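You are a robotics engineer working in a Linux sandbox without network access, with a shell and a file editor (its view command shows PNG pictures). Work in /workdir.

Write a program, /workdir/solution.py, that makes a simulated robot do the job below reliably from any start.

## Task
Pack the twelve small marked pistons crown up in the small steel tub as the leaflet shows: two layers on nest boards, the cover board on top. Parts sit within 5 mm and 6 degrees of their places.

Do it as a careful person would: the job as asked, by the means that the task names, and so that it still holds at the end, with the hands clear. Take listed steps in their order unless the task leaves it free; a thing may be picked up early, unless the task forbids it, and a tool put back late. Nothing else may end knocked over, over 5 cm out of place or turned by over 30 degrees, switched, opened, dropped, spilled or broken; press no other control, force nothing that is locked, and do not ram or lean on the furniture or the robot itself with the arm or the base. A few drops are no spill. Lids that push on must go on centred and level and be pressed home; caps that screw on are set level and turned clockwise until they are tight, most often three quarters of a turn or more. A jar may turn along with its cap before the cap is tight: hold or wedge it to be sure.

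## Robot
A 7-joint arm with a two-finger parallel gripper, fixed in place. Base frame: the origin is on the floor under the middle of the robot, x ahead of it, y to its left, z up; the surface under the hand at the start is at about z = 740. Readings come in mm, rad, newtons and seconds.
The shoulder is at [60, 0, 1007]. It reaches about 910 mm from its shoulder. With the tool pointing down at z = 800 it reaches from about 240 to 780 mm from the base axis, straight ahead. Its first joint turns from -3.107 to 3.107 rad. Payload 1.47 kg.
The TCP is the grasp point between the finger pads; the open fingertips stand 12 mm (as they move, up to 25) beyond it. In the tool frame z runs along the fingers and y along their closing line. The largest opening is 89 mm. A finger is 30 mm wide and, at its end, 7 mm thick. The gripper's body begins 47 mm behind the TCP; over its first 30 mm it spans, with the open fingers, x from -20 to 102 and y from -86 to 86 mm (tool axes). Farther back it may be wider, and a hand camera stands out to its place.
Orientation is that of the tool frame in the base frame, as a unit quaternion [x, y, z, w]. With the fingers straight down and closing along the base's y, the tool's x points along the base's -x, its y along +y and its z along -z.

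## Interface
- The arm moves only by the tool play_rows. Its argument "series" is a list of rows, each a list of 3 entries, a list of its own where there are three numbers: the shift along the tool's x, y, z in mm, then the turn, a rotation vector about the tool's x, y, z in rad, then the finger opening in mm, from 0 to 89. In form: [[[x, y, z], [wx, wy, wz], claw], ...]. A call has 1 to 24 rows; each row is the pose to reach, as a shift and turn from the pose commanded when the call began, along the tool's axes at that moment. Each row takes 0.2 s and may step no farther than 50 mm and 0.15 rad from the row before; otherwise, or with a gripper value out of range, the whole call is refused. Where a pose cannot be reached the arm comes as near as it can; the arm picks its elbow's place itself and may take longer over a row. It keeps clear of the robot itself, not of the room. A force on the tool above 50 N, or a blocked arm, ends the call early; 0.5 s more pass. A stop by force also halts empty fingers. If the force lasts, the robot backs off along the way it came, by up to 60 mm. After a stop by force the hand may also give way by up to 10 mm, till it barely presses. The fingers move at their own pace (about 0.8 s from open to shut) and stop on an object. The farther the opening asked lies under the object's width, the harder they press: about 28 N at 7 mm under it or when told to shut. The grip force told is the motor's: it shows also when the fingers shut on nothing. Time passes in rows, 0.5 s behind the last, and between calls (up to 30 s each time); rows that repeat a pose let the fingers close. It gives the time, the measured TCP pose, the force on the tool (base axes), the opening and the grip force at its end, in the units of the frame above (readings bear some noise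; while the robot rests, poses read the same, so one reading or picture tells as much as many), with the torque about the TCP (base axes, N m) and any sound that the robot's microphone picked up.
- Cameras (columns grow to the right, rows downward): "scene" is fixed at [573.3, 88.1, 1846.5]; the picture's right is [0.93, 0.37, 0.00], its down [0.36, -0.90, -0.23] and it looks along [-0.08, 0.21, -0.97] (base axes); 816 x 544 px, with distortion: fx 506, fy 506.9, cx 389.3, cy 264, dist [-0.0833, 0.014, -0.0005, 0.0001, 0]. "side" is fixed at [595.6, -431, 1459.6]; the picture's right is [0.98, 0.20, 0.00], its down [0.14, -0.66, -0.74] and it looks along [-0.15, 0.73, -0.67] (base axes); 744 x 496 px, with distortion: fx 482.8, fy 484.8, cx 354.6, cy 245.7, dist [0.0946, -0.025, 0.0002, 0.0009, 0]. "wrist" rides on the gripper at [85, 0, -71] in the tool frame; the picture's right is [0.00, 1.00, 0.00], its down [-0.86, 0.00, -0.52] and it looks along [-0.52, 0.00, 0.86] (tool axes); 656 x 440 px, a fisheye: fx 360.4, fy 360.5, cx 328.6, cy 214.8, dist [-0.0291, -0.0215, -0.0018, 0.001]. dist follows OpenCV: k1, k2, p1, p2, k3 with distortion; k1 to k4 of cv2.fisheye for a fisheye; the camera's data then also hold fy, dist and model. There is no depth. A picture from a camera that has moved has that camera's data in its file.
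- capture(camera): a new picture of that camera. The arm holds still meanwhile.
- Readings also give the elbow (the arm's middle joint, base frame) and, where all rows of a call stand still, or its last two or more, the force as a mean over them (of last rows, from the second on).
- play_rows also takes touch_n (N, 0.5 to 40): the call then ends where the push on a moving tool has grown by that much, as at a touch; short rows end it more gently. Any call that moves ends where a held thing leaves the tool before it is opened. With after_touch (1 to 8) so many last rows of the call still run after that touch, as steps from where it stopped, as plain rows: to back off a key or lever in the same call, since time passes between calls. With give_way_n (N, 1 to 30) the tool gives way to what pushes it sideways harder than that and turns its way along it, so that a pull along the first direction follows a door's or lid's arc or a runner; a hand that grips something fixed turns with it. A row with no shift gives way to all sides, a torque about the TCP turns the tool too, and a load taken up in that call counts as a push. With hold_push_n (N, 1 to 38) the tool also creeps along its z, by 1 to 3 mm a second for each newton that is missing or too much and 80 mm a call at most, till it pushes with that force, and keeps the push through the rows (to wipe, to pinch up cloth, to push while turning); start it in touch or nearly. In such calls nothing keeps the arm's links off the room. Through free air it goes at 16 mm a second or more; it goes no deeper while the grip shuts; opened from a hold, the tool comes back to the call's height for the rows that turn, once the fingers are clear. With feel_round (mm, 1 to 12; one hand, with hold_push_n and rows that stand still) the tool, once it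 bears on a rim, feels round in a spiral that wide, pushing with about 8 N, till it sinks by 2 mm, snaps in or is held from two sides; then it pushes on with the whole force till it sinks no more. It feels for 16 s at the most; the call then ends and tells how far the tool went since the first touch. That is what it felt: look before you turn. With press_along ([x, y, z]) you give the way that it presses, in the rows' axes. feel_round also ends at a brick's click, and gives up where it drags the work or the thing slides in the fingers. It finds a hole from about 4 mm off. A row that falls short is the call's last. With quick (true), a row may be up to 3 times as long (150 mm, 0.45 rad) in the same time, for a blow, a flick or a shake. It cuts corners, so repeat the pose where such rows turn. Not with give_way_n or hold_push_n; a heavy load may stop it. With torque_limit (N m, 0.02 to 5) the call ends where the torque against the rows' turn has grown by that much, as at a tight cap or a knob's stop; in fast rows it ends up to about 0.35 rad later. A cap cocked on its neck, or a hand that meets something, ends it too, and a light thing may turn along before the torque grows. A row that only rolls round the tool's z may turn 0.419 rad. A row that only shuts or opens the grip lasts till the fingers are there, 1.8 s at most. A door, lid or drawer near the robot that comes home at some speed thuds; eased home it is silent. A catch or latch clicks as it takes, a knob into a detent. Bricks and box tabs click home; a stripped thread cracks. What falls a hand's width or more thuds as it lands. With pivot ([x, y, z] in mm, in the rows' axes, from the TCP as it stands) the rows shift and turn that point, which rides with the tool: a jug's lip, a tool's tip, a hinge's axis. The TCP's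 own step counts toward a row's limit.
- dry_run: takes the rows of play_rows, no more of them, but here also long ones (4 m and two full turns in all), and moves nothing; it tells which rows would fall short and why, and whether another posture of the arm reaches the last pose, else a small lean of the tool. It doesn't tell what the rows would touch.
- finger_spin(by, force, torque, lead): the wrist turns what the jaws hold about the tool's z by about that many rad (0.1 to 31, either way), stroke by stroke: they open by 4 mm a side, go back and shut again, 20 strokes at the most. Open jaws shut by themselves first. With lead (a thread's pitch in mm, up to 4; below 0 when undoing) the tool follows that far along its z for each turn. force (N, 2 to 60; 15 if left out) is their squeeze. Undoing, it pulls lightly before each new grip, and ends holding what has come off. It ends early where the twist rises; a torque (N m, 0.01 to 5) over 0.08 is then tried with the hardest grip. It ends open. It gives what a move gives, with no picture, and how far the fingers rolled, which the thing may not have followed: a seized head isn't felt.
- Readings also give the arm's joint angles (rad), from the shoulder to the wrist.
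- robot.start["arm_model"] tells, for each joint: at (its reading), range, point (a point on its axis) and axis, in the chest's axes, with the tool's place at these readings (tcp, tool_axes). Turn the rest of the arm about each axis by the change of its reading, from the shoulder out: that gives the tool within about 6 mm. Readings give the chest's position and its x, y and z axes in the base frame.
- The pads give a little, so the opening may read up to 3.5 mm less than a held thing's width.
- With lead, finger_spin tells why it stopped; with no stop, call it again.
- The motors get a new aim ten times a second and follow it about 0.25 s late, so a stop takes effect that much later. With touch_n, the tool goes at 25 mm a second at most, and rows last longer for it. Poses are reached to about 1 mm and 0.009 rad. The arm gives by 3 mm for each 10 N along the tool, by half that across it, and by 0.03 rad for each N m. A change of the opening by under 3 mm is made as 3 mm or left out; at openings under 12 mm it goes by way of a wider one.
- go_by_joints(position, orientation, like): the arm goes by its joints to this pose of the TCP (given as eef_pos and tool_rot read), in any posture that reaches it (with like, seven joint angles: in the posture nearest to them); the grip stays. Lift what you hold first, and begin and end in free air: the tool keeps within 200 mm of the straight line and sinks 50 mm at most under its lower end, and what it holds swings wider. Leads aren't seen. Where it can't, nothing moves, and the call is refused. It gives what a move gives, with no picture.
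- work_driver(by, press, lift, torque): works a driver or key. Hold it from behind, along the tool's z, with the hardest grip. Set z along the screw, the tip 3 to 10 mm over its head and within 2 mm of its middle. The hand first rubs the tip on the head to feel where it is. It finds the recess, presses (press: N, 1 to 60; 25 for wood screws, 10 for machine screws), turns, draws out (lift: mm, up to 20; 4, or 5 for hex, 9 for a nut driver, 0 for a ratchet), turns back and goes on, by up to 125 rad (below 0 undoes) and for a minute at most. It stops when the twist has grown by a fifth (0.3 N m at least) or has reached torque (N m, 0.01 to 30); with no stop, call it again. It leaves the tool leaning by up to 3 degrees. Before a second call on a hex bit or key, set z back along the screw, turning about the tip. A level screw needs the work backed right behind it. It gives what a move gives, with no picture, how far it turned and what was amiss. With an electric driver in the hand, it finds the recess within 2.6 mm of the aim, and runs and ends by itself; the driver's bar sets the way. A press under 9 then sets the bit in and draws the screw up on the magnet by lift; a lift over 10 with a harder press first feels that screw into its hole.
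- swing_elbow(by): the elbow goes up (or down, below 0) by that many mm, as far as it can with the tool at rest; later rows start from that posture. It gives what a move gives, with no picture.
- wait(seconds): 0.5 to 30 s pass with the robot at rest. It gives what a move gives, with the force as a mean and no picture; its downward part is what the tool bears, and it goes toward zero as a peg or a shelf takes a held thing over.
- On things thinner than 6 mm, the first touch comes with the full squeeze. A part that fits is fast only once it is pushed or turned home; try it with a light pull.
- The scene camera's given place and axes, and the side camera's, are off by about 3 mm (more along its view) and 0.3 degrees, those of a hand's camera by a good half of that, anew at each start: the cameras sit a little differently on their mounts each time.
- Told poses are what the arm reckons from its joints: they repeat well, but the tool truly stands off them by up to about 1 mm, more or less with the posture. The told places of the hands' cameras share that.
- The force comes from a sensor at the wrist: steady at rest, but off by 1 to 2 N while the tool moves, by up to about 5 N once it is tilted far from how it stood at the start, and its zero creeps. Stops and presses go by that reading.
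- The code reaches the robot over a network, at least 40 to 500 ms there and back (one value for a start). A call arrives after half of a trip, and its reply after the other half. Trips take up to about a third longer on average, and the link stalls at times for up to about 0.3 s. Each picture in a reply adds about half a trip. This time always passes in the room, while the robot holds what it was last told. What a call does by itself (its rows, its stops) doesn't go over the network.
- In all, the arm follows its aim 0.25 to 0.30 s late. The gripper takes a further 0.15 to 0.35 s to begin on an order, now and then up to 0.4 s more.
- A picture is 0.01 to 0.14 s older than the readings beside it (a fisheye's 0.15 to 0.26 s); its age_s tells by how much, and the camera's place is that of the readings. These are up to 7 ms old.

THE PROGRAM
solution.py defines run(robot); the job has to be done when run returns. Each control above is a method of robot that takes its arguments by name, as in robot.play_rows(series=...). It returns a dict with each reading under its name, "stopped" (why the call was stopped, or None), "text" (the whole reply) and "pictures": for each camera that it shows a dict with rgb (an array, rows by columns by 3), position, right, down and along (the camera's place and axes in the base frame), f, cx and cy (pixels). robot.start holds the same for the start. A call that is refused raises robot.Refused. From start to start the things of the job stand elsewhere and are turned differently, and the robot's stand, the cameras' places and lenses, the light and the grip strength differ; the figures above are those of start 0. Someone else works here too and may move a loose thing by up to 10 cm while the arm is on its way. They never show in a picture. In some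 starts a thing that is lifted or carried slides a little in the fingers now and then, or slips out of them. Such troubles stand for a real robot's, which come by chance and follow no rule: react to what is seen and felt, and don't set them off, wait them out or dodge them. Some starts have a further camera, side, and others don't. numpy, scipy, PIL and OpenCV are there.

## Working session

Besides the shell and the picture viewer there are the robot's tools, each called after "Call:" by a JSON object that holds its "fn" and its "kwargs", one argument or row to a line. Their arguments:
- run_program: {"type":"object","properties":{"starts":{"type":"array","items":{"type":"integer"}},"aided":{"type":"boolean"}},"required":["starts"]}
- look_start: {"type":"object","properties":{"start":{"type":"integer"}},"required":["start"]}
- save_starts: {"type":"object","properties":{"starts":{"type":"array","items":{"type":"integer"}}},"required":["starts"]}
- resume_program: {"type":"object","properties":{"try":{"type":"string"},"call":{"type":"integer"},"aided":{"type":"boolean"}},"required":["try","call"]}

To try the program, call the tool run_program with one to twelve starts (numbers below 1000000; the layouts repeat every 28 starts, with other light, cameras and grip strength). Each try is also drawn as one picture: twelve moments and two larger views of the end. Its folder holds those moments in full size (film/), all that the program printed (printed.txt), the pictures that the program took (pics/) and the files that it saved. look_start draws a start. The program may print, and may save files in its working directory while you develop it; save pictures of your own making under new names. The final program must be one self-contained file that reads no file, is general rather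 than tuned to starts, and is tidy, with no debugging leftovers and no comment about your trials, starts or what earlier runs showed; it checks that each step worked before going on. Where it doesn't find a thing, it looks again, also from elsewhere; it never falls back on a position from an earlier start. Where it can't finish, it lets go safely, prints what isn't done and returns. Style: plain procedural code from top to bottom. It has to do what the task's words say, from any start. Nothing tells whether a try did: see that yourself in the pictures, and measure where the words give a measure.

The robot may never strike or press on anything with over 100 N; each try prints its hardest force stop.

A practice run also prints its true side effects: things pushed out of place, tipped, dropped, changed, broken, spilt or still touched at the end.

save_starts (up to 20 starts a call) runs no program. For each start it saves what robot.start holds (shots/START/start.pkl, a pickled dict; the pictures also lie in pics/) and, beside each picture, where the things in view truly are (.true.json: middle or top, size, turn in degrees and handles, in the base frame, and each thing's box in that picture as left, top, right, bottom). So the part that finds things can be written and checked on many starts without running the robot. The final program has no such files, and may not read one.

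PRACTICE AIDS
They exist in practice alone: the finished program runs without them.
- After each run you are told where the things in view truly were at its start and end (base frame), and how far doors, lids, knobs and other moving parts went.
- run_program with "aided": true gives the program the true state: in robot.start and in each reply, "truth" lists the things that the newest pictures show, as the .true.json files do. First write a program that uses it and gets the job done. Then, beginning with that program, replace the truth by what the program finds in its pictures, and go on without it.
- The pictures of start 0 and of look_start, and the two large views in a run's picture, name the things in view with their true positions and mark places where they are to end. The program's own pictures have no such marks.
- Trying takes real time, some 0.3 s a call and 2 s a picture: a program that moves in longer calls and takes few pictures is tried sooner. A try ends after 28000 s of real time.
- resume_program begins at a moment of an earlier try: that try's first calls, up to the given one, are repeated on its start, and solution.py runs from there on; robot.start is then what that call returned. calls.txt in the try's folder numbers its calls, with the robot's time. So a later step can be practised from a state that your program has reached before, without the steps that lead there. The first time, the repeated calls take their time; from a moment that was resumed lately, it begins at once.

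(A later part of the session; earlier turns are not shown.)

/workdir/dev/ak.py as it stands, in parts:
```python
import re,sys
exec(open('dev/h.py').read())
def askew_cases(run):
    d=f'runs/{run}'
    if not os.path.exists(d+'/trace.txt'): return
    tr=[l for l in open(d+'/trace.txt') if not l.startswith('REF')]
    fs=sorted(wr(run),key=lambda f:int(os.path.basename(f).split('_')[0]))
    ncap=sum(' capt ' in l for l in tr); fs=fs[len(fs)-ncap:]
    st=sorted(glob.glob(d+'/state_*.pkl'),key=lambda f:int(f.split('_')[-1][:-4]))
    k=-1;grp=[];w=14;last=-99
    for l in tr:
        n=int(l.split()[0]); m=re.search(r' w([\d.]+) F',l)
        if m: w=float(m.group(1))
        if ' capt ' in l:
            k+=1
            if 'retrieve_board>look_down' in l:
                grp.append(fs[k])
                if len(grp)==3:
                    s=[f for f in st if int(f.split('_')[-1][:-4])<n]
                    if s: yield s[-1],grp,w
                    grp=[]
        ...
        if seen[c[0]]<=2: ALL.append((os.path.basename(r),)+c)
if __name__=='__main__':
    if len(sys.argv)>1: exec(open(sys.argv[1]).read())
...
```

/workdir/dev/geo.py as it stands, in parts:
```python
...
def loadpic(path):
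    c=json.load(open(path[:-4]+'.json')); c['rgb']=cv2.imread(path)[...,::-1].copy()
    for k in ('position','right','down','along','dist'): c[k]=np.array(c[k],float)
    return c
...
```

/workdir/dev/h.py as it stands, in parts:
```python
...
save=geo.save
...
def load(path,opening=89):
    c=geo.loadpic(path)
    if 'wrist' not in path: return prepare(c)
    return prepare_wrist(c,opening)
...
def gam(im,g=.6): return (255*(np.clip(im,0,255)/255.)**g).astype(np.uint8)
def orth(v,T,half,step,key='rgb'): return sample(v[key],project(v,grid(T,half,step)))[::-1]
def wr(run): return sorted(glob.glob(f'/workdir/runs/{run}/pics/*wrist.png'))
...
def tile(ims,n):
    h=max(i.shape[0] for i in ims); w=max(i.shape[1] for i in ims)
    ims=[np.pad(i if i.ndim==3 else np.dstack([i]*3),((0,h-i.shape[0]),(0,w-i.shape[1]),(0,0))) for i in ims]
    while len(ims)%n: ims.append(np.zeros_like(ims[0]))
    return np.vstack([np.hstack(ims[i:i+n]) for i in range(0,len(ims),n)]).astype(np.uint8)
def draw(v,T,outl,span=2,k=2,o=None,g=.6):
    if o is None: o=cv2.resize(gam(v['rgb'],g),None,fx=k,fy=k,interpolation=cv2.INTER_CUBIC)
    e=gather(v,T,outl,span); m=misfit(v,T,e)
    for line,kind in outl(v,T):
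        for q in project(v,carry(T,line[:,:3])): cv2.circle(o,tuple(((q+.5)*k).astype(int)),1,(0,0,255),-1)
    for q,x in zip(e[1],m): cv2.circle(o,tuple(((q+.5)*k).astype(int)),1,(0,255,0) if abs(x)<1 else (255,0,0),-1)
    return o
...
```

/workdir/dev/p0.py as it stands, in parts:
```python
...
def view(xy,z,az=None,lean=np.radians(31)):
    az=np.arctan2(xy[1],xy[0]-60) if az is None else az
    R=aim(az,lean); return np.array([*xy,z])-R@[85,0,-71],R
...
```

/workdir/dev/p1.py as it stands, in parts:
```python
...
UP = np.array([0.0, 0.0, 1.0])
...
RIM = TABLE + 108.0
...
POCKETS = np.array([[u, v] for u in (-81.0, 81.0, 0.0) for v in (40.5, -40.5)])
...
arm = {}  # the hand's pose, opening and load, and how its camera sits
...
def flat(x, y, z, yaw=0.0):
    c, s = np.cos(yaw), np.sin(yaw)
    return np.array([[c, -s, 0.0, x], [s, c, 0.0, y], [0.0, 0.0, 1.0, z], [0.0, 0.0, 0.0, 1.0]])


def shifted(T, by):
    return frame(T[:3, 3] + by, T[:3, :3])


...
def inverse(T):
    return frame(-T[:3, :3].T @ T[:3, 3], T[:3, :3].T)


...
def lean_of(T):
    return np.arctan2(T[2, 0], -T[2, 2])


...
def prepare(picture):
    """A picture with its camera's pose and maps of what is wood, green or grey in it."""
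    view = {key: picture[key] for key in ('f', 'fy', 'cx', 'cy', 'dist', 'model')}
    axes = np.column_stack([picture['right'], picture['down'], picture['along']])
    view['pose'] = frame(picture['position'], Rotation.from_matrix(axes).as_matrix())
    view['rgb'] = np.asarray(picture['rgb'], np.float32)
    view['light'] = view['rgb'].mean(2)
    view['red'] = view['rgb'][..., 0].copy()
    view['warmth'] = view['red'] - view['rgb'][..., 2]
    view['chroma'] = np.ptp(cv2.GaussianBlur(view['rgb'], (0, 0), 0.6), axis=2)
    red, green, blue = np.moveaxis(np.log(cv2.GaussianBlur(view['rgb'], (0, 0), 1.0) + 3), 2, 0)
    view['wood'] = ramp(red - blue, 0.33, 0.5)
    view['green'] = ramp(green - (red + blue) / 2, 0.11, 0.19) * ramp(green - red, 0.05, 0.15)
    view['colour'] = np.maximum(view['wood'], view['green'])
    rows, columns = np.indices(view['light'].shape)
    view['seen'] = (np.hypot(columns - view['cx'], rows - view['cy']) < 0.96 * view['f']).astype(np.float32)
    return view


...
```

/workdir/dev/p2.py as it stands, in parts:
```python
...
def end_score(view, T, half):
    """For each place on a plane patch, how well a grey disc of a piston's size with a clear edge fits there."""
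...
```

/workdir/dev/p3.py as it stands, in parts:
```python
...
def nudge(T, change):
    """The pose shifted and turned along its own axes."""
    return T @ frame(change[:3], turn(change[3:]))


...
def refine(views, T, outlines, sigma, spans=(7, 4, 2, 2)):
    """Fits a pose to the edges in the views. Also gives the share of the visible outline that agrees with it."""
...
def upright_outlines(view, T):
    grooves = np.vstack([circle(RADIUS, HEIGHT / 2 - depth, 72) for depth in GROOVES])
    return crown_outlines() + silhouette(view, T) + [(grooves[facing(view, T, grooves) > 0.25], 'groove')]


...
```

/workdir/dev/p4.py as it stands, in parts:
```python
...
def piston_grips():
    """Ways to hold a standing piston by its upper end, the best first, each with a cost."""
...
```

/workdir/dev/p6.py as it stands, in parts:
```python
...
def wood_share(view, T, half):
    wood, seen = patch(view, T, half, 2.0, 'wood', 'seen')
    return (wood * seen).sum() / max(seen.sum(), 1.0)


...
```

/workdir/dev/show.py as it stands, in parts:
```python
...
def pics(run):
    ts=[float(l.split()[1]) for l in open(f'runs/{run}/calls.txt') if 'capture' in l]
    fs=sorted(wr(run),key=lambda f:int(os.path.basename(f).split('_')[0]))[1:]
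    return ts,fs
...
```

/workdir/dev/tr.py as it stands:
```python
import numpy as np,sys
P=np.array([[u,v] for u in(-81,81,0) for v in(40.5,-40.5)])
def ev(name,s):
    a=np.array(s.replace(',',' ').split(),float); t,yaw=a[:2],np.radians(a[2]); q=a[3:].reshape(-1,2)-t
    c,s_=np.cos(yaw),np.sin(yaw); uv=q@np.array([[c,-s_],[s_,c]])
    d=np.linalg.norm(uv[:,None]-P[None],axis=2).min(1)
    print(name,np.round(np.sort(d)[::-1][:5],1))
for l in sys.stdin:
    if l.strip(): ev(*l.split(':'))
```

Call:
{"fn": "run_program", "kwargs": {
  "starts": [89,90,91,92,93,94,95,96,97,98,99,100]
}}

```text
start 89: the program ran to its end; ended at 876 s after 392 calls; force stops 0; side effects: none; picture: runs/032_start89/film.png
truly, at the start (base frame, mm): small steel tub middle [544.0, 450.0, 794.0], turned -55.0 degrees; nest board middle [322.0, 644.0, 758.0], turned -44.0 degrees; small marked piston middle [140.0, 607.0, 763.0], turned -29.0 degrees; small marked piston middle [203.0, 525.0, 763.0], turned -8.0 degrees; small marked piston middle [290.0, 455.0, 763.0], turned -33.0 degrees; small marked piston middle [66.0, 509.0, 763.0], turned 88.0 degrees; small marked piston middle [134.0, 460.0, 763.0], turned 146.0 degrees; small marked piston middle [207.0, 405.0, 763.0], turned -161.0 degrees; nest board middle [757.0, 218.0, 758.0], turned -56.0 degrees; small marked piston middle [547.0, 174.0, 763.0], turned -138.0 degrees; small marked piston middle [617.0, 114.0, 763.0], turned 69.0 degrees; small marked piston middle [670.0, 13.0, 763.0], turned -86.0 degrees; small marked piston middle [460.0, 115.0, 763.0], turned 130.0 degrees; small marked piston middle [532.0, 66.0, 763.0], turned -114.0 degrees; small marked piston middle [569.0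, -53.0, 763.0], turned -171.0 degrees; cover board middle [379.0, 295.0, 754.0], turned -49.0 degrees
truly, at the end (base frame, mm): small steel tub middle [544.0, 450.0, 794.0], turned -55.0 degrees; nest board middle [545.0, 450.0, 762.0], turned -55.0 degrees; small marked piston middle [531.0, 539.0, 770.0], turned -69.0 degrees; small marked piston middle [624.0, 407.0, 770.0], turned -48.0 degrees; small marked piston middle [512.0, 428.0, 770.0], turned -58.0 degrees; small marked piston middle [579.0, 474.0, 819.0], turned 51.0 degrees; small marked piston middle [532.0, 542.0, 819.0], turned 120.0 degrees; small marked piston middle [626.0, 407.0, 819.0], turned -136.0 degrees; nest board middle [545.0, 451.0, 811.0], turned 125.0 degrees; small marked piston middle [559.0, 360.0, 770.0], turned -149.0 degrees; small marked piston middle [512.0, 427.0, 819.0], turned -62.0 degrees; small marked piston middle [465.0, 492.0, 770.0], turned -36.0 degrees; small marked piston middle [465.0, 495.0, 819.0], turned -165.0 degrees; small marked piston middle [559.0, 361.0, 819.0], turned -146.0 degrees; small marked piston middle [579.0, 473.0, 770.0], turned -122.0 degrees; cover board middle [544.0, 450.0, 856.0], turned -55.0 degrees
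All twelve pistons are packed and the cover board is on.

start 90: the program ran to its end; ended at 937 s after 452 calls; force stops 0; side effects: none; picture: runs/032_start90/film.png
truly, at the start (base frame, mm): 
truly, at the end (base frame, mm): small steel tub middle [449.0, 577.0, 794.0], turned 144.0 degrees; nest board middle [450.0, 578.0, 811.0], turned 144.0 degrees; small marked piston middle [490.0, 497.0, 770.0], turned -162.0 degrees; small marked piston middle [539.0, 561.0, 770.0], turned 12.0 degrees; small marked piston middle [358.0, 591.0, 770.0], turned 28.0 degrees; small marked piston middle [473.0, 612.0, 819.0], turned 64.0 degrees; small marked piston middle [405.0, 657.0, 770.0], turned 109.0 degrees; small marked piston middle [426.0, 545.0, 819.0], turned -37.0 degrees; nest board middle [449.0, 576.0, 762.0], turned -36.0 degrees; small marked piston middle [472.0, 610.0, 770.0], turned 70.0 degrees; small marked piston middle [406.0, 659.0, 819.0], turned -31.0 degrees; small marked piston middle [425.0, 543.0, 770.0], turned -86.0 degrees; small marked piston middle [540.0, 564.0, 819.0], turned 179.0 degrees; small marked piston middle [359.0, 593.0, 819.0], turned -98.0 degrees; small marked piston middle [493.0, 497.0, 819.0], turned 15.0 degrees; cover board middle [449.0, 576.0, 856.0], turned 145.0 degrees
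Looking again: the fingers shut to 44.4 mm instead of 52.0 mm
All twelve pistons are packed and the cover board is on.

start 91: the program ran to its end; ended at 906 s after 422 calls; force stops 0; side effects: none; picture: runs/032_start91/film.png
truly, at the start (base frame, mm): small steel tub middle [549.0, 395.0, 794.0], turned -60.0 degrees; nest board middle [315.0, 590.0, 758.0], turned -48.0 degrees; small marked piston middle [134.0, 519.0, 763.0], turned -56.0 degrees; small marked piston middle [191.0, 462.0, 763.0], turned 19.0 degrees; small marked piston middle [269.0, 400.0, 763.0], turned 42.0 degrees; small marked piston middle [70.0, 453.0, 763.0], turned 100.0 degrees; small marked piston middle [117.0, 386.0, 763.0], turned 140.0 degrees; small marked piston middle [195.0, 336.0, 763.0], turned -167.0 degrees; nest board middle [752.0, 162.0, 758.0], turned -56.0 degrees; small marked piston middle [535.0, 118.0, 763.0], turned 37.0 degrees; small marked piston middle [604.0, 48.0, 763.0], turned 82.0 degrees; small marked piston middle [660.0, -8.0, 763.0], turned 129.0 degrees; small marked piston middle [456.0, 45.0, 763.0], turned 176.0 degrees; small marked piston middle [522.0, -16.0, 763.0], turned -111.0 degrees; small marked piston middle [605.0, -78.0, 763.0], turned 71.0 degrees; cover board middle [359.0, 229.0, 754.0], turned 137.0 degrees
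truly, at the end (base frame, mm): small steel tub middle [549.0, 395.0, 794.0], turned -60.0 degrees; nest board middle [549.0, 394.0, 762.0], turned -60.0 degrees; small marked piston middle [625.0, 343.0, 770.0], turned -86.0 degrees; small marked piston middle [585.0, 416.0, 770.0], turned -10.0 degrees; small marked piston middle [515.0, 374.0, 770.0], turned 11.0 degrees; small marked piston middle [556.0, 304.0, 819.0], turned 73.0 degrees; small marked piston middle [472.0, 445.0, 819.0], turned 110.0 degrees; small marked piston middle [627.0, 346.0, 819.0], turned -136.0 degrees; nest board middle [549.0, 395.0, 811.0], turned 120.0 degrees; small marked piston middle [554.0, 303.0, 770.0], turned 53.0 degrees; small marked piston middle [515.0, 374.0, 819.0], turned -39.0 degrees; small marked piston middle [543.0, 485.0, 770.0], turned 114.0 degrees; small marked piston middle [543.0, 487.0, 819.0], turned -156.0 degrees; small marked piston middle [585.0, 416.0, 819.0], turned -148.0 degrees; small marked piston middle [471.0, 445.0, 770.0], turned 130.0 degrees; cover board middle [549.0, 395.0, 856.0], turned -60.0 degrees
Looking again: the piston cannot be made out in the hand
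All twelve pistons are packed and the cover board is on.

start 92: the program ran to its end; ended at 962 s after 459 calls; force stops 0; side effects: none; picture: runs/032_start92/film.png
truly, at the start (base frame, mm): small steel tub middle [642.0, 372.0, 794.0], turned 56.0 degrees; nest board middle [451.0, 548.0, 758.0], turned -146.0 degrees; small marked piston middle [257.0, 463.0, 763.0], turned -145.0 degrees; small marked piston middle [322.0, 403.0, 763.0], turned 2.0 degrees; small marked piston middle [411.0, 312.0, 763.0], turned 45.0 degrees; small marked piston middle [203.0, 398.0, 763.0], turned 95.0 degrees; small marked piston middle [268.0, 311.0, 763.0], turned 148.0 degrees; small marked piston middle [346.0, 248.0, 763.0], turned 180.0 degrees; nest board middle [881.0, 193.0, 758.0], turned -58.0 degrees; small marked piston middle [725.0, 131.0, 763.0], turned 41.0 degrees; small marked piston middle [780.0, 54.0, 763.0], turned 85.0 degrees; small marked piston middle [858.0, -16.0, 763.0], turned 100.0 degrees; small marked piston middle [613.0, -8.0, 763.0], turned 133.0 degrees; small marked piston middle [773.0, -69.0, 763.0], turned -158.0 degrees; small marked piston middle [715.0, -124.0, 763.0], turned -133.0 degrees; cover board middle [509.0, 124.0, 754.0], turned -45.0 degrees
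truly, at the end (base frame, mm): small steel tub middle [642.0, 372.0, 794.0], turned 56.0 degrees; nest board middle [643.0, 372.0, 762.0], turned -124.0 degrees; small marked piston middle [723.0, 417.0, 770.0], turned -163.0 degrees; small marked piston middle [607.0, 395.0, 770.0], turned -16.0 degrees; small marked piston middle [677.0, 349.0, 770.0], turned 41.0 degrees; small marked piston middle [653.0, 463.0, 819.0], turned -33.0 degrees; small marked piston middle [562.0, 327.0, 819.0], turned 128.0 degrees; small marked piston middle [631.0, 282.0, 819.0], turned -110.0 degrees; nest board middle [642.0, 373.0, 811.0], turned -123.0 degrees; small marked piston middle [564.0, 327.0, 770.0], turned 111.0 degrees; small marked piston middle [678.0, 350.0, 819.0], turned -71.0 degrees; small marked piston middle [631.0, 282.0, 770.0], turned 67.0 degrees; small marked piston middle [723.0, 418.0, 819.0], turned -109.0 degrees; small marked piston middle [608.0, 394.0, 819.0], turned 169.0 degrees; small marked piston middle [654.0, 462.0, 770.0], turned -90.0 degrees; cover board middle [643.0, 373.0, 856.0], turned 57.0 degrees
All twelve pistons are packed and the cover board is on.

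start 93: the program ran to its end; ended at 1069 s after 488 calls; force stops 0; side effects: none; picture: runs/032_start93/film.png
truly, at the start (base frame, mm): 
truly, at the end (base frame, mm): small steel tub middle [589.0, 454.0, 794.0], turned 135.0 degrees; nest board middle [589.0, 455.0, 762.0], turned 135.0 degrees; small marked piston middle [559.0, 541.0, 770.0], turned 129.0 degrees; small marked piston middle [617.0, 484.0, 770.0], turned -155.0 degrees; small marked piston middle [620.0, 367.0, 819.0], turned -64.0 degrees; small marked piston middle [501.0, 483.0, 819.0], turned 109.0 degrees; small marked piston middle [677.0, 426.0, 819.0], turned 146.0 degrees; small marked piston middle [560.0, 540.0, 819.0], turned -75.0 degrees; nest board middle [589.0, 454.0, 811.0], turned -44.0 degrees; small marked piston middle [501.0, 483.0, 770.0], turned 0.0 degrees; small marked piston middle [619.0, 483.0, 819.0], turned -34.0 degrees; small marked piston middle [618.0, 369.0, 770.0], turned -30.0 degrees; small marked piston middle [561.0, 427.0, 770.0], turned -152.0 degrees; small marked piston middle [561.0, 426.0, 819.0], turned -99.0 degrees; small marked piston middle [677.0, 426.0, 770.0], turned 156.0 degrees; cover board middle [589.0, 455.0, 856.0], turned 135.0 degrees
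Looking again: a move was stopped: stopped in row 12: the held thing left the tool; the commanded pose is now the measured one
Looking again: the fingers shut to 39.9 mm instead of 52.0 mm
Looking again: a piston is not where it was
All twelve pistons are packed and the cover board is on.

start 94: the program ran to its end; ended at 1024 s after 478 calls; force stops 0; side effects: none; picture: runs/032_start94/film.png
truly, at the start (base frame, mm): 
truly, at the end (base frame, mm): small steel tub middle [539.0, 472.0, 794.0], turned -45.0 degrees; nest board middle [539.0, 473.0, 762.0], turned 135.0 degrees; small marked piston middle [452.0, 502.0, 770.0], turned -9.0 degrees; small marked piston middle [625.0, 443.0, 770.0], turned 5.0 degrees; small marked piston middle [568.0, 501.0, 770.0], turned 49.0 degrees; small marked piston middle [569.0, 501.0, 819.0], turned 57.0 degrees; small marked piston middle [508.0, 445.0, 770.0], turned 97.0 degrees; small marked piston middle [627.0, 442.0, 819.0], turned 130.0 degrees; nest board middle [540.0, 472.0, 811.0], turned 135.0 degrees; small marked piston middle [512.0, 559.0, 770.0], turned -141.0 degrees; small marked piston middle [512.0, 443.0, 819.0], turned -58.0 degrees; small marked piston middle [511.0, 559.0, 819.0], turned 86.0 degrees; small marked piston middle [453.0, 501.0, 819.0], turned -128.0 degrees; small marked piston middle [568.0, 384.0, 819.0], turned -51.0 degrees; small marked piston middle [567.0, 384.0, 770.0], turned 4.0 degrees; cover board middle [538.0, 473.0, 856.0], turned -45.0 degrees
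Looking again: the fingers shut to 40.0 mm instead of 52.0 mm
Looking again: the piston cannot be made out in the hand
Looking again: a move was stopped: stopped in row 7: the held thing left the tool; the commanded pose is now the measured one
All twelve pistons are packed and the cover board is on.

start 95: the program ran to its end; ended at 982 s after 414 calls; force stops 0; side effects: none; picture: runs/032_start95/film.png
truly, at the start (base frame, mm): 
truly, at the end (base frame, mm): small steel tub middle [603.0, 445.0, 794.0], turned -46.0 degrees; nest board middle [601.0, 445.0, 762.0], turned 134.0 degrees; small marked piston middle [516.0, 475.0, 770.0], turned -75.0 degrees; small marked piston middle [631.0, 473.0, 770.0], turned -58.0 degrees; small marked piston middle [571.0, 418.0, 770.0], turned 24.0 degrees; small marked piston middle [631.0, 357.0, 819.0], turned 8.0 degrees; small marked piston middle [516.0, 476.0, 819.0], turned 99.0 degrees; small marked piston middle [690.0, 415.0, 819.0], turned -157.0 degrees; nest board middle [604.0, 445.0, 811.0], turned 134.0 degrees; small marked piston middle [628.0, 357.0, 770.0], turned 74.0 degrees; small marked piston middle [574.0, 417.0, 819.0], turned -23.0 degrees; small marked piston middle [574.0, 532.0, 770.0], turned 133.0 degrees; small marked piston middle [576.0, 532.0, 819.0], turned 18.0 degrees; small marked piston middle [633.0, 473.0, 819.0], turned -54.0 degrees; small marked piston middle [687.0, 414.0, 770.0], turned 130.0 degrees; cover board middle [602.0, 446.0, 856.0], turned -46.0 degrees
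All twelve pistons are packed and the cover board is on.

start 96: the program ran to its end; ended at 1024 s after 481 calls; force stops 0; side effects: none; picture: runs/032_start96/film.png
truly, at the start (base frame, mm): 
truly, at the end (base frame, mm): small steel tub middle [632.0, -249.0, 794.0], turned -92.0 degrees; nest board middle [631.0, -249.0, 762.0], turned 88.0 degrees; small marked piston middle [673.0, -251.0, 770.0], turned -61.0 degrees; small marked piston middle [590.0, -247.0, 770.0], turned -30.0 degrees; small marked piston middle [676.0, -167.0, 819.0], turned 22.0 degrees; small marked piston middle [588.0, -328.0, 819.0], turned -131.0 degrees; small marked piston middle [594.0, -166.0, 819.0], turned -38.0 degrees; small marked piston middle [670.0, -332.0, 819.0], turned -139.0 degrees; nest board middle [632.0, -248.0, 811.0], turned 88.0 degrees; small marked piston middle [668.0, -332.0, 770.0], turned 34.0 degrees; small marked piston middle [591.0, -248.0, 819.0], turned -118.0 degrees; small marked piston middle [674.0, -169.0, 770.0], turned 139.0 degrees; small marked piston middle [589.0, -328.0, 770.0], turned 22.0 degrees; small marked piston middle [673.0, -250.0, 819.0], turned -158.0 degrees; small marked piston middle [594.0, -166.0, 770.0], turned -31.0 degrees; cover board middle [631.0, -249.0, 856.0], turned -92.0 degrees
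Looking again: a move was stopped: stopped in row 6: the held thing left the tool; the commanded pose is now the measured one
Looking again: the piston has slid in the fingers
Looking again: the piston cannot be made out in the hand
All twelve pistons are packed and the cover board is on.

start 97: the program ran to its end; ended at 1189 s after 486 calls; force stops 0; side effects: none; picture: runs/032_start97/film.png
truly, at the start (base frame, mm): 
truly, at the end (base frame, mm): small steel tub middle [644.0, 357.0, 794.0], turned -46.0 degrees; nest board middle [644.0, 357.0, 762.0], turned 134.0 degrees; small marked piston middle [670.0, 271.0, 770.0], turned -59.0 degrees; small marked piston middle [614.0, 328.0, 770.0], turned -27.0 degrees; small marked piston middle [617.0, 444.0, 819.0], turned 20.0 degrees; small marked piston middle [731.0, 327.0, 819.0], turned -51.0 degrees; small marked piston middle [559.0, 388.0, 819.0], turned 127.0 degrees; small marked piston middle [674.0, 385.0, 819.0], turned -159.0 degrees; nest board middle [645.0, 357.0, 811.0], turned -46.0 degrees; small marked piston middle [729.0, 328.0, 770.0], turned -2.0 degrees; small marked piston middle [615.0, 329.0, 819.0], turned -51.0 degrees; small marked piston middle [617.0, 445.0, 770.0], turned -174.0 degrees; small marked piston middle [672.0, 386.0, 770.0], turned 79.0 degrees; small marked piston middle [674.0, 270.0, 819.0], turned -154.0 degrees; small marked piston middle [557.0, 388.0, 770.0], turned -36.0 degrees; cover board middle [644.0, 357.0, 856.0], turned -46.0 degrees
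Looking again: the nest board is not where it was
Looking again: the piston cannot be made out in the hand
All twelve pistons are packed and the cover board is on.

start 98: the program ran to its end; ended at 890 s after 417 calls; force stops 0; side effects: none; picture: runs/032_start98/film.png
truly, at the start (base frame, mm): small steel tub middle [637.0, 407.0, 794.0], turned -46.0 degrees; nest board middle [443.0, 658.0, 758.0], turned -11.0 degrees; small marked piston middle [257.0, 562.0, 763.0], turned -42.0 degrees; small marked piston middle [318.0, 502.0, 763.0], turned -34.0 degrees; small marked piston middle [389.0, 433.0, 763.0], turned 78.0 degrees; small marked piston middle [194.0, 488.0, 763.0], turned 93.0 degrees; small marked piston middle [221.0, 402.0, 763.0], turned 139.0 degrees; small marked piston middle [308.0, 367.0, 763.0], turned -160.0 degrees; nest board middle [847.0, 264.0, 758.0], turned 43.0 degrees; small marked piston middle [686.0, 180.0, 763.0], turned 37.0 degrees; small marked piston middle [738.0, 80.0, 763.0], turned 102.0 degrees; small marked piston middle [854.0, 64.0, 763.0], turned 124.0 degrees; small marked piston middle [610.0, 96.0, 763.0], turned 57.0 degrees; small marked piston middle [650.0, -8.0, 763.0], turned -133.0 degrees; small marked piston middle [779.0, -5.0, 763.0], turned 109.0 degrees; cover board middle [460.0, 248.0, 754.0], turned -46.0 degrees
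truly, at the end (base frame, mm): small steel tub middle [628.0, 401.0, 794.0], turned -46.0 degrees; nest board middle [629.0, 403.0, 762.0], turned -46.0 degrees; small marked piston middle [655.0, 315.0, 770.0], turned -76.0 degrees; small marked piston middle [657.0, 431.0, 770.0], turned -66.0 degrees; small marked piston middle [601.0, 489.0, 819.0], turned 48.0 degrees; small marked piston middle [656.0, 314.0, 819.0], turned 0.0 degrees; small marked piston middle [542.0, 433.0, 819.0], turned 93.0 degrees; small marked piston middle [715.0, 370.0, 819.0], turned -172.0 degrees; nest board middle [628.0, 402.0, 811.0], turned -46.0 degrees; small marked piston middle [715.0, 371.0, 770.0], turned -11.0 degrees; small marked piston middle [600.0, 374.0, 819.0], turned -67.0 degrees; small marked piston middle [602.0, 490.0, 770.0], turned -176.0 degrees; small marked piston middle [599.0, 373.0, 770.0], turned 68.0 degrees; small marked piston middle [657.0, 429.0, 819.0], turned -146.0 degrees; small marked piston middle [544.0, 434.0, 770.0], turned -146.0 degrees; cover board middle [629.0, 401.0, 856.0], turned -46.0 degrees
Looking again: the fingers met something on their way down
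All twelve pistons are packed and the cover board is on.

start 99: the program ran to its end; ended at 1130 s after 533 calls; force stops 0; side effects: none; picture: runs/032_start99/film.png
truly, at the start (base frame, mm): 
truly, at the end (base frame, mm): small steel tub middle [686.0, 254.0, 794.0], turned -24.0 degrees; nest board middle [686.0, 253.0, 762.0], turned 157.0 degrees; small marked piston middle [703.0, 290.0, 770.0], turned -62.0 degrees; small marked piston middle [627.0, 326.0, 819.0], turned -22.0 degrees; small marked piston middle [670.0, 217.0, 770.0], turned -163.0 degrees; small marked piston middle [744.0, 184.0, 819.0], turned -2.0 degrees; small marked piston middle [596.0, 252.0, 819.0], turned 71.0 degrees; small marked piston middle [778.0, 260.0, 819.0], turned -96.0 degrees; nest board middle [686.0, 256.0, 811.0], turned 156.0 degrees; small marked piston middle [777.0, 260.0, 770.0], turned 45.0 degrees; small marked piston middle [670.0, 219.0, 819.0], turned -63.0 degrees; small marked piston middle [626.0, 324.0, 770.0], turned 5.0 degrees; small marked piston middle [746.0, 183.0, 770.0], turned -15.0 degrees; small marked piston middle [703.0, 294.0, 819.0], turned -153.0 degrees; small marked piston middle [596.0, 248.0, 770.0], turned 120.0 degrees; cover board middle [686.0, 254.0, 856.0], turned -23.0 degrees
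Looking again: the piston cannot be made out in the hand
Looking again: the piston cannot be made out in the hand
Looking again: a piston is not where it was
Looking again: a piston is not where it was
All twelve pistons are packed and the cover board is on.

start 100: the program ran to its end; ended at 995 s after 468 calls; force stops 0; side effects: none; picture: runs/032_start100/film.png
truly, at the start (base frame, mm): 
truly, at the end (base frame, mm): small steel tub middle [549.0, 505.0, 794.0], turned 150.0 degrees; nest board middle [549.0, 506.0, 811.0], turned -30.0 degrees; small marked piston middle [642.0, 500.0, 770.0], turned -141.0 degrees; small marked piston middle [459.0, 513.0, 770.0], turned -11.0 degrees; small marked piston middle [569.0, 543.0, 770.0], turned 35.0 degrees; small marked piston middle [529.0, 469.0, 819.0], turned 45.0 degrees; small marked piston middle [601.0, 430.0, 819.0], turned -52.0 degrees; small marked piston middle [457.0, 512.0, 819.0], turned -118.0 degrees; nest board middle [549.0, 506.0, 762.0], turned -30.0 degrees; small marked piston middle [529.0, 470.0, 770.0], turned 148.0 degrees; small marked piston middle [571.0, 542.0, 819.0], turned -81.0 degrees; small marked piston middle [598.0, 428.0, 770.0], turned -170.0 degrees; small marked piston middle [640.0, 502.0, 819.0], turned -43.0 degrees; small marked piston middle [499.0, 582.0, 819.0], turned -70.0 degrees; small marked piston middle [499.0, 584.0, 770.0], turned 100.0 degrees; cover board middle [548.0, 506.0, 856.0], turned 150.0 degrees
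Looking again: the fingers shut to 39.9 mm instead of 52.0 mm
All twelve pistons are packed and the cover board is on.
```

```bash
cd /workdir; python3 dev/tr.py <<'E'
89:544 450 -55 531 539 624 407 512 428 579 474 532 542 626 407 559 360 512 427 465 492 465 495 559 361 579 473
90:449 577 144 490 497 539 561 358 591 473 612 405 657 426 545 472 610 406 659 425 543 540 564 359 593 493 497
91:549 395 -60 625 343 585 416 515 374 556 304 472 445 627 346 554 303 515 374 543 485 543 487 585 416 471 445
92:642 372 56 723 417 607 395 677 349 653 463 562 327 631 282 564 327 678 350 631 282 723 418 608 394 654 462
93:589 454 135 559 541 617 484 620 367 501 483 677 426 560 540 501 483 619 483 618 369 561 427 561 426 677 426
94:539 472 -45 452 502 625 443 568 501 569 501 508 445 627 442 512 559 512 443 511 559 453 501 568 384 567 384
95:603 445 -46 516 475 631 473 571 418 631 357 516 476 690 415 628 357 574 417 574 532 576 532 633 473 687 414
96:632 -249 -92 673 -251 590 -247 676 -167 588 -328 594 -166 670 -332 668 -332 591 -248 674 -169 589 -328 673 -250 594 -166
97:644 357 -46 670 271 614 328 617 444 731 327 559 388 674 385 729 328 615 329 617 445 672 386 674 270 557 388
98:628 401 -46 655 315 657 431 601 489 656 314 542 433 715 370 715 371 600 374 602 490 599 373 657 429 544 434
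99:686 254 -24 703 290 627 326 670 217 744 184 596 252 778 260 777 260 670 219 626 324 746 183 703 294 596 248
100:549 505 150 642 500 459 513 569 543 529 469 601 430 457 512 529 470 571 542 598 428 640 502 499 582 499 584
E
python3 - <<'E'
import cv2,numpy as np
ims=[]
for s in range(89,101):
    im=cv2.imread(f'/workdir/runs/032_start{s}/film.png')[600:1000,:640]
    im=cv2.resize(im,(460,288),interpolation=cv2.INTER_AREA); cv2.putText(im,str(s),(5,20),0,.7,(0,255,255),2); ims.append(im)
cv2.imwrite('/workdir/v/b.png',np.vstack([np.hstack(ims[i:i+3]) for i in range(0,12,3)]))
E
cat runs/032_start99/printed.txt; head -3 runs/032_start99/calls.txt
```

```text
89 [2.7 2.4 2.  2.  1.8]
90 [2.5 2.3 2.3 2.2 2.1]
91 [2.6 2.4 2.1 1.7 1.7]
92 [2.6 2.5 2.2 1.5 1.5]
93 [2.6 2.2 2.2 2.1 2.1]
94 [2.9 2.5 2.2 2.1 2. ]
95 [3.1 2.7 2.  1.8 1.8]
96 [2.6 1.8 1.6 1.4 0.9]
97 [2.9 1.8 1.6 1.6 1.4]
98 [3.2 2.8 2.  1.9 1.8]
99 [3.  2.7 2.5 2.5 2.5]
100 [3.4 2.9 2.6 2.6 2.6]
Looking again: the piston cannot be made out in the hand
Looking again: the piston cannot be made out in the hand
Looking again: a piston is not where it was
Looking again: a piston is not where it was
All twelve pistons are packed and the cover board is on.
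1 3.9 s go_by_joints
2 8.8 s play_rows
3 8.9 s capture
```

View /workdir/v/b.png

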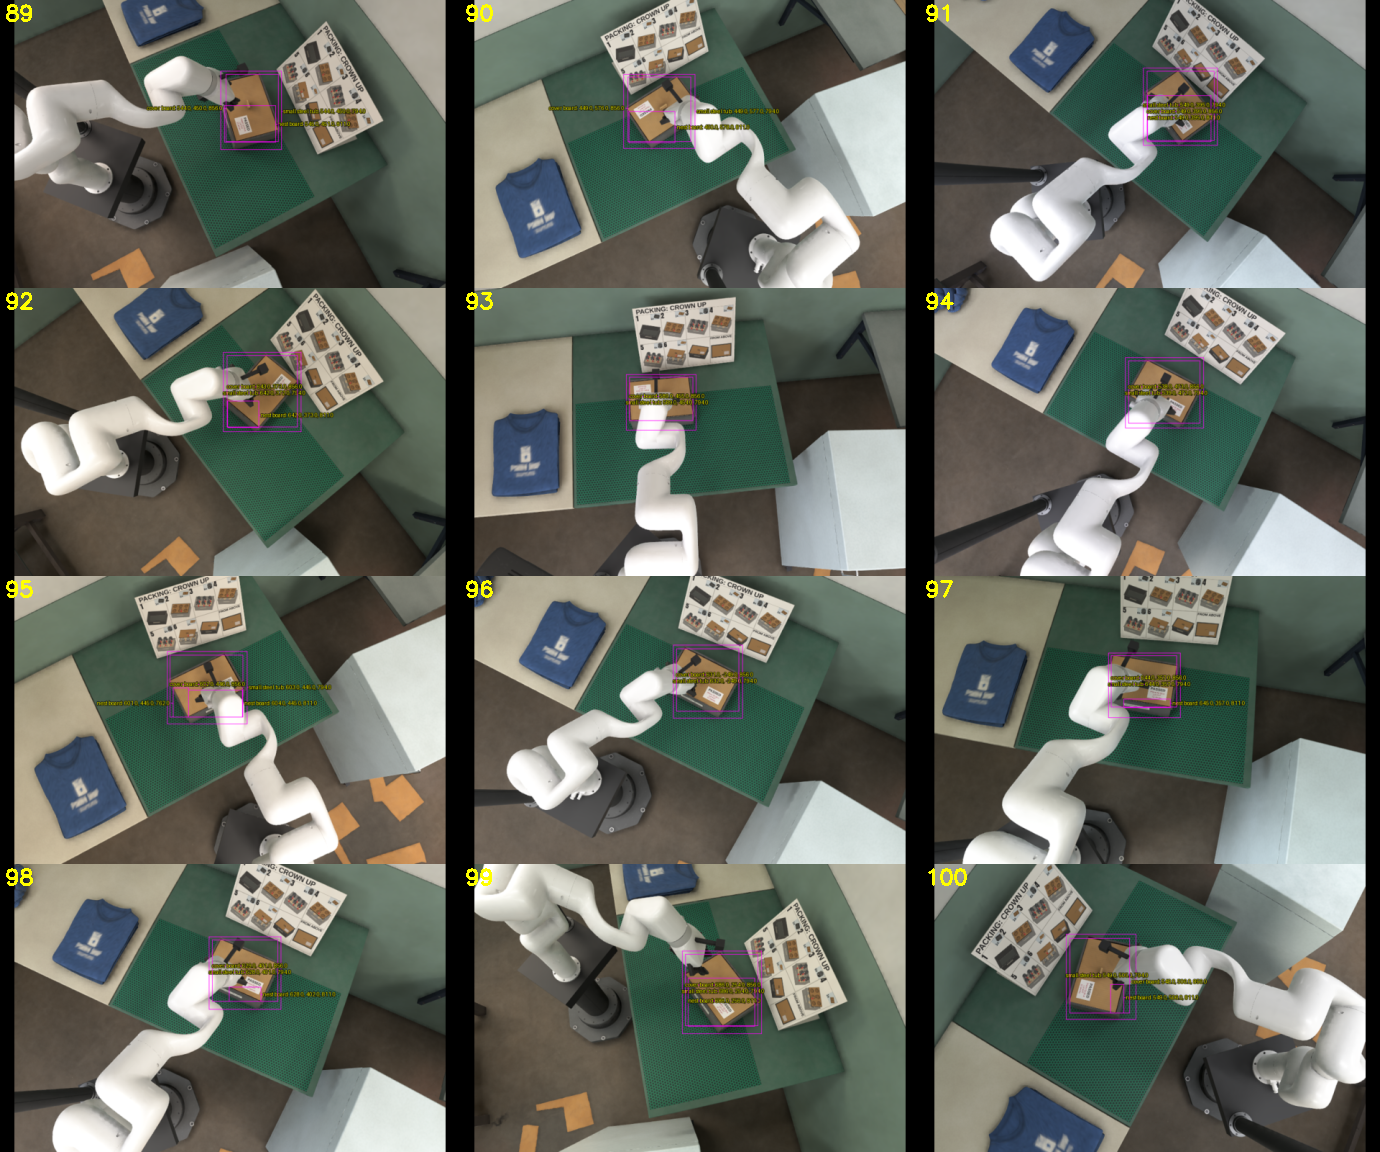

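```bash
cd /workdir && cat > dev/lay.py <<'E'
import sys
exec(open('dev/h.py').read())
tubs={}
for l in sys.stdin:
    if l.strip():
        n,r=l.split(':'); x,y,a=map(float,r.split()[:3]); tubs[n]=flat(x,y,RIM,np.radians(a))
ims=[]
for n,T in tubs.items():
    run=f'{sys.argv[1]}_start{n}'; best={}
    for f in wr(run):
        j=json.load(open(f[:-4]+'.json')); p=np.array(j['position'])
        if abs(p[2]-1140)>6 or np.hypot(*(p[:2]-T[:2,3]))>80: continue
        v=load(f,57)
        w=[wood_share(v,T@flat(*c,z-RIM),(12,12)) for c in POCKETS for z in (815,)]
        if max(w)<0.3:
            sc=[np.mean([end_score(v,T@flat(*c,z-RIM),(33,33))[19:26,19:26].max() for c in POCKETS]) for z in (793,842)]
            k=int(np.argmax(sc))
            if sc[k]>0.5: best[k]=v
    for k,z in enumerate((793,842)):
        im=gam(orth(best[k],shifted(T,(z-RIM)*UP),(130,88),1.15),.7).copy() if k in best else np.zeros((153,227,3),np.uint8)
        cv2.putText(im,f'{n}/{k+1}',(3,13),0,.5,(255,255,0),1); ims.append(im)
save('v/b.png',tile(ims,6))
E
python3 dev/lay.py 032 <<'E'
89:544 450 -55
90:449 577 144
91:549 395 -60
92:642 372 56
93:589 454 135
94:539 472 -45
95:603 445 -46
96:632 -249 -92
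97:644 357 -46
98:628 401 -46
99:686 254 -24
100:549 505 150
E
cat > dev/tp.py <<'E'
import sys
exec(open('dev/h.py').read())
ims=[]
for run in sys.argv[1:]:
    run=os.path.basename(run)
    calls=[l.split() for l in open(f'runs/{run}/calls.txt')]
    fs=sorted(wr(run),key=lambda f:int(os.path.basename(f).split('_')[0]))[1:]
    msgs=[l[15:].strip() for l in open(f'runs/{run}/printed.txt') if l.startswith('Looking')]
    k=-1; hits=[]
    for i,c in enumerate(calls):
        if c[3]=='capture': k+=1
        if c[3]=='go_by_joints' and i>0 and calls[i+1][3]=='play_rows' and k+1<len(fs):
            z=json.load(open(fs[k+1][:-4]+'.json'))['position'][2]
            if z>1200: hits.append((k,c[1]))
    print(run,len(msgs),[h[1] for h in hits])
    for (k,t),m in zip(hits,msgs):
        if 'made out' in m or 'not where' in m or 'met' in m:
            im=gam(geo.loadpic(fs[k])['rgb'],.7).copy(); cv2.putText(im,f'{run[-7:]} {t} {m[:34]}',(5,20),0,.7,(255,255,0),2); ims.append(im)
o=tile(ims,4); save('v/a.png',cv2.resize(o,None,fx=1400/o.shape[1],fy=1400/o.shape[1],interpolation=cv2.INTER_AREA))
E
python3 dev/tp.py runs/032_*
```

```text
032_start100 1 ['123.3']
032_start89 0 []
032_start90 1 ['508.9']
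032_start91 1 ['720.2']
032_start92 0 []
032_start93 3 ['91.9', '572.1', '948.7']
032_start94 3 ['310.9', '479.8', '654.6']
032_start95 0 []
032_start96 3 ['396.9', '449.7', '927.5']
032_start97 2 ['420.5', '855.8']
032_start98 1 ['327.1']
032_start99 4 ['184.4', '252.6', '887.8', '976.2']
```

View /workdir/v/b.png

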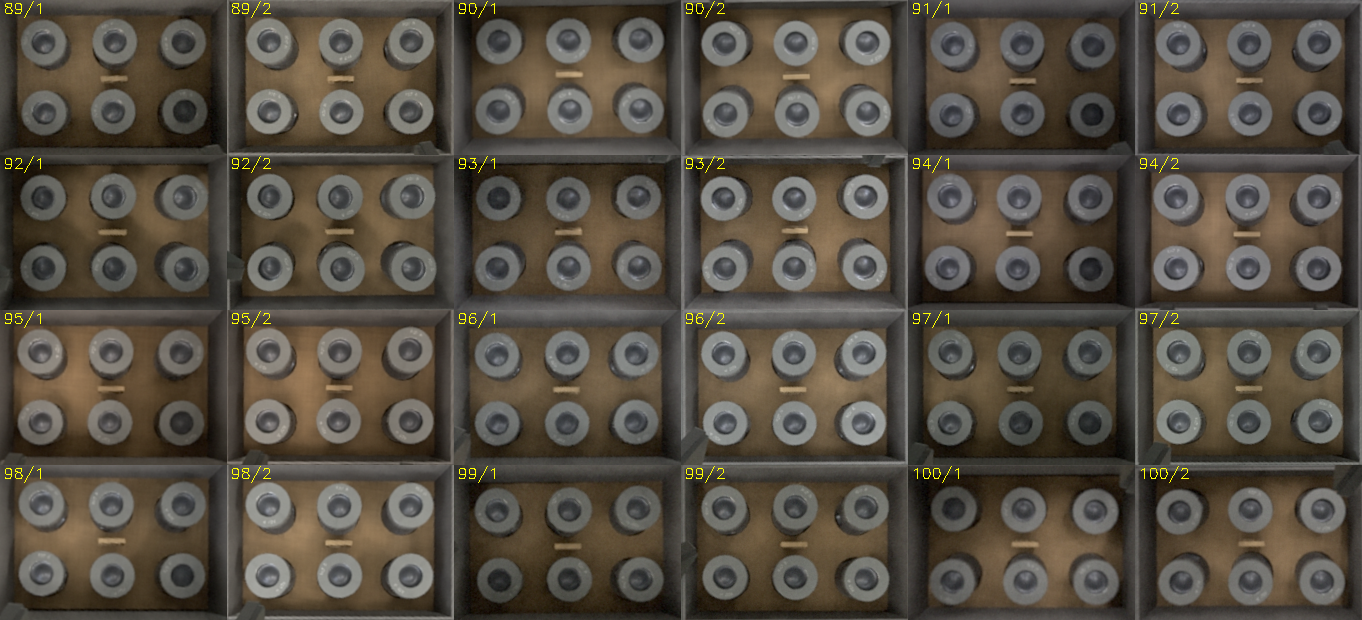

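View /workdir/v/a.png

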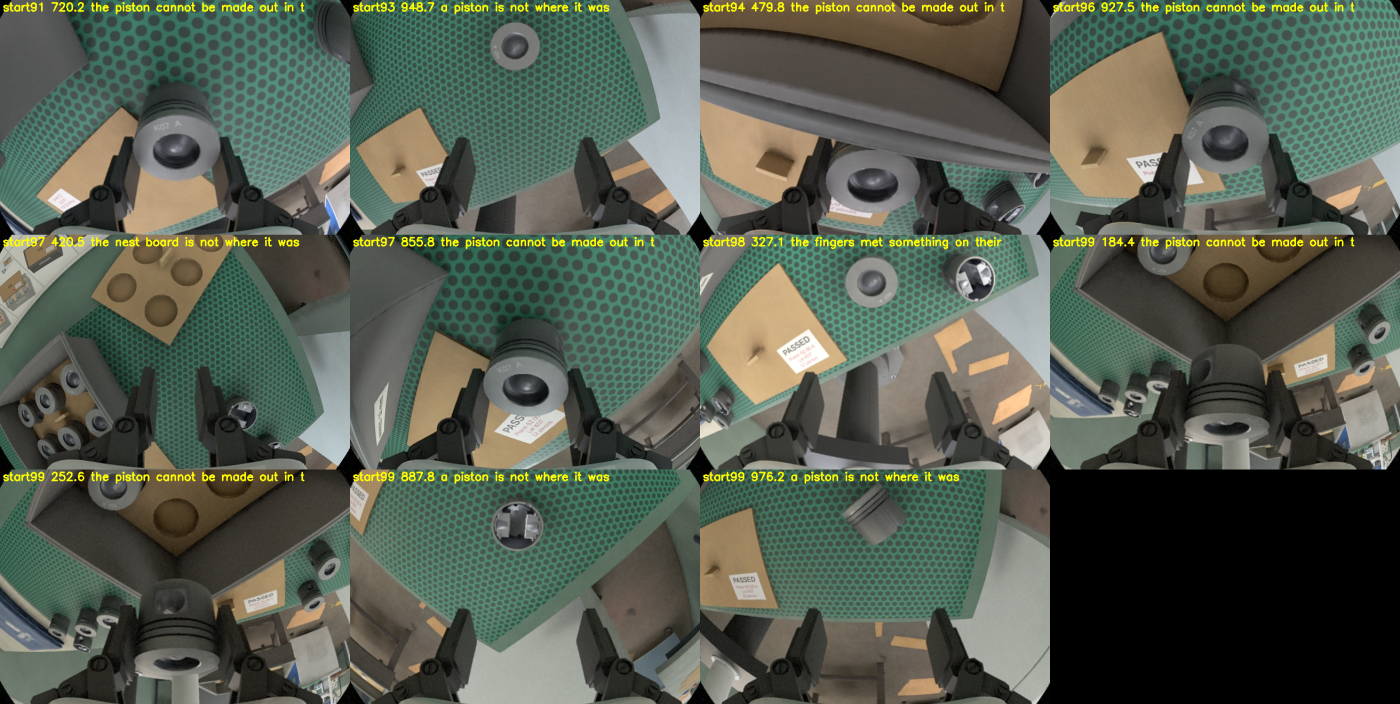

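```bash
cd /workdir && cat > dev/t9.py <<'E'
exec(open('dev/h.py').read())
np.set_printoptions(suppress=True)
def pic_at(run,t):
    calls=[l.split() for l in open(f'runs/{run}/calls.txt')]
    fs=sorted(wr(run),key=lambda f:int(os.path.basename(f).split('_')[0]))[1:]
    return fs[sum(c[3]=='capture' and float(c[1])<t for c in calls)-1]
def crown_and_grooves(view,T): return [o for o in upright_outlines(view,T) if o[1]!='outline']
for run,t in [('032_start91',720),('032_start96',927),('032_start97',855),('029_start78',180),('032_start94',479),('032_start99',184),('032_start99',252)]:
    v=load(pic_at(run,t),52); lean=lean_of(v['tool'])
    gs=[g for c,g in piston_grips() if abs(lean_of(inverse(g))-lean)<0.03]
    g=gs[0]; held=v['tool']@g
    print(run,t,round(np.degrees(lean)))
    for name,outl in (('all',upright_outlines),('crown+gr',crown_and_grooves),('crown',crown_outlines)):
        res=[]
        for slide in (0,7,14,21,28):
            T,s=refine([v],nudge(held,[0,0,-slide,0,0,0]),outl,[3.0,1.0,5.0,0.005,0.08,1e-6],(14,8,4,2,2))
            res.append(f'{s:.2f}@{-(inverse(held)@T)[2,3]:5.1f}')
        print('   ',f'{name:9}',*res)
E
python3 dev/t9.py
```

```text
032_start91 720 0
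    all       0.13@ -8.6 0.12@  1.0 0.24@  7.8 0.55@ 17.6 0.77@ 17.2
    crown+gr  0.16@ -3.5 0.12@  7.0 0.27@  9.4 0.30@ 25.2 0.41@ 21.7
    crown     0.17@ -6.6 0.21@ 14.1 0.23@ 16.8 0.34@ 26.1 0.66@ 18.7
032_start96 927 0
    all       0.25@ -3.0 0.21@  6.1 0.19@  3.3 0.27@  6.7 0.60@ 21.2
    crown+gr  0.18@ -2.7 0.21@ 12.5 0.19@ 13.3 0.33@  6.4 0.31@ 25.8
    crown     0.28@  3.9 0.25@  7.5 0.21@  8.0 0.34@ 15.0 0.34@ 30.6
032_start97 855 0
    all       0.22@  2.7 0.25@ -0.9 0.23@  6.5 0.48@ 16.1 0.49@ 16.0
    crown+gr  0.23@  0.8 0.22@  1.2 0.29@  5.5 0.44@ 22.3 0.38@ 22.7
    crown     0.24@  1.8 0.32@  7.3 0.33@ 14.3 0.48@ 19.7 0.46@ 20.2
029_start78 180 -16
    all       0.15@ -0.3 0.18@  8.0 0.24@  8.8 0.47@ 17.6 0.31@ 21.3
    crown+gr  0.18@ -0.2 0.22@  6.4 0.27@ 20.0 0.25@ 25.5 0.37@ 21.2
    crown     0.15@ -1.4 0.26@  8.6 0.25@ 15.9 0.36@ 21.5 0.33@ 22.9
032_start94 479 5
    all       0.38@ -1.8 0.15@  9.1 0.17@  9.9 0.18@ 21.4 0.08@ 24.5
    crown+gr  0.40@ -1.9 0.23@  8.1 0.29@  9.4 0.27@ 22.1 0.10@ 22.6
    crown     0.64@ -1.7 0.30@  8.0 0.19@  7.9 0.38@ 18.9 0.27@ 23.5
032_start99 184 -16
    all       0.34@  3.6 0.20@ 12.1 0.18@  7.4 0.20@ 19.4 0.29@ 32.4
    crown+gr  0.47@ -1.1 0.24@  9.0 0.26@  6.0 0.33@ 16.6 0.29@ 32.5
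    crown     0.40@ -2.5 0.36@  9.7 0.41@ 10.2 0.34@ 19.9 0.26@ 28.8
032_start99 252 -16
    all       0.33@  2.9 0.17@  3.8 0.22@  5.3 0.22@ 20.8 0.24@ 31.6
    crown+gr  0.41@ -1.7 0.27@ 10.1 0.29@  3.0 0.31@ 17.1 0.26@ 33.1
    crown     0.44@ -3.3 0.37@  9.3 0.43@ 10.6 0.36@ 24.9 0.32@ 28.4
```

```bash
cd /workdir && cat runs/02[01]_*/log.txt runs/029_*/log.txt runs/03[01]_*/log.txt | python3 -c "
import sys,re,numpy as np
A=[];B=[]
for l in sys.stdin:
    m=re.match(r'pocket \d lean (-?\d+)',l)
    if m:
        h=re.findall(r'hand ([\d.]+)',l)
        if len(h)>0: A.append((float(h[0]),int(m.group(1))))
        if len(h)>1: B.append((float(h[1]),int(m.group(1))))
print(len(A),sorted(A)[:12]); print(len(B),sorted(B)[:12])
"; cat runs/02[01]_*/log.txt runs/029_*/log.txt runs/03[01]_*/log.txt | grep -o "pocket [01]\.[0-9]*" | sort | head -5 | tr '\n' ' '; grep -B1 -h "cannot be made out in the hand" runs/02[01]_*/log.txt runs/029_*/log.txt runs/03[01]_*/log.txt | grep pocket | cut -c1-120
```

```text
488 [(0.55, 0), (0.62, 32), (0.64, 32), (0.66, 32), (0.67, 24), (0.67, 32), (0.68, 32), (0.69, -16), (0.69, -16), (0.69, 32), (0.7, -16), (0.7, -16)]
471 [(0.54, -16), (0.56, -16), (0.59, -16), (0.59, -10), (0.6, -16), (0.6, -16), (0.61, -16), (0.61, -16), (0.61, -16), (0.63, -16), (0.64, -16), (0.65, -16)]
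pocket 0.70 pocket 0.70 pocket 0.72 pocket 0.75 pocket 0.78 pocket 1 lean -16 tw -47
```

```bash
cd /workdir && cat > dev/ip.py <<'E'
import re,sys
exec(open('dev/h.py').read())
np.set_printoptions(suppress=True)
def hand_cases(run):
    d=f'runs/{run}'
    tr=[l for l in open(d+'/trace.txt') if not l.startswith('REF')]
    fs=sorted(wr(run),key=lambda f:int(os.path.basename(f).split('_')[0]))[1:]
    st=sorted(glob.glob(d+'/state_*.pkl'),key=lambda f:int(f.split('_')[-1][:-4]))
    A=pickle.load(open(st[-1],'rb'))[1]
    k=-1;out=[];w=52
    for l in tr:
        if 'pack_piston>take_piston>take>grasp' in l and ' l' in l:
            m=re.search(r'\[([-\d., ]+)\] h(-?\d+) l(-?\d+)',l); z=float(m.group(1).split(',')[2]); lean=float(m.group(3))
        if ' capt ' in l:
            k+=1
            if l.split()[2] in ('pack_piston>look','pack_piston>aim_at_pocket>look'): out.append((fs[k],lean,z,'aim' in l))
    return A,out
def nominal(lean,z):
    gs=[(abs(np.degrees(lean_of(inverse(g)))-lean)*3+abs(inverse(g)[2,3]+763-z)+0.3*c,i) for i,(c,g) in enumerate(piston_grips())]
    return piston_grips()[min(gs)[1]][1]
def measure(view,grip,outl):
    held, best = view['tool'] @ grip, (None, 0.0)
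    for swing in (0.0, 0.25, -0.25):
        for slide in (0.0, 7.0, 14.0):
            if best[1] < 0.68:
                fit = refine([view], nudge(held, [0, 0, -slide, 0, swing, 0]), outl,[3.0, 1.0, 5.0, 0.005, 0.08, 1e-6], (14, 8, 4, 2, 2))
                best = max(best, fit, key=lambda option: option[1] + 0.03 * (option is best))
    return best
if __name__=='__main__':
    ims=[]
    for run in sorted(os.path.basename(r) for r in glob.glob('runs/029_*')+glob.glob('runs/021_*')):
        A,cs=hand_cases(run); arm.update(A)
        for f,lean,z,second in cs:
            if lean<-12 and second and len(ims)<6:
                v=load(f,52); T,s=measure(v,nominal(lean,z),upright_outlines)
                if s<0.63:
                    im=draw(v,T,upright_outlines,2,2)[260:720,430:890].copy(); cv2.putText(im,f'{run} {s:.2f}',(5,20),0,.7,(255,255,0),2); ims.append(im)
    save('v/a.png',tile(ims,3))
E
python3 dev/ip.py
```

```text
(no output)
```

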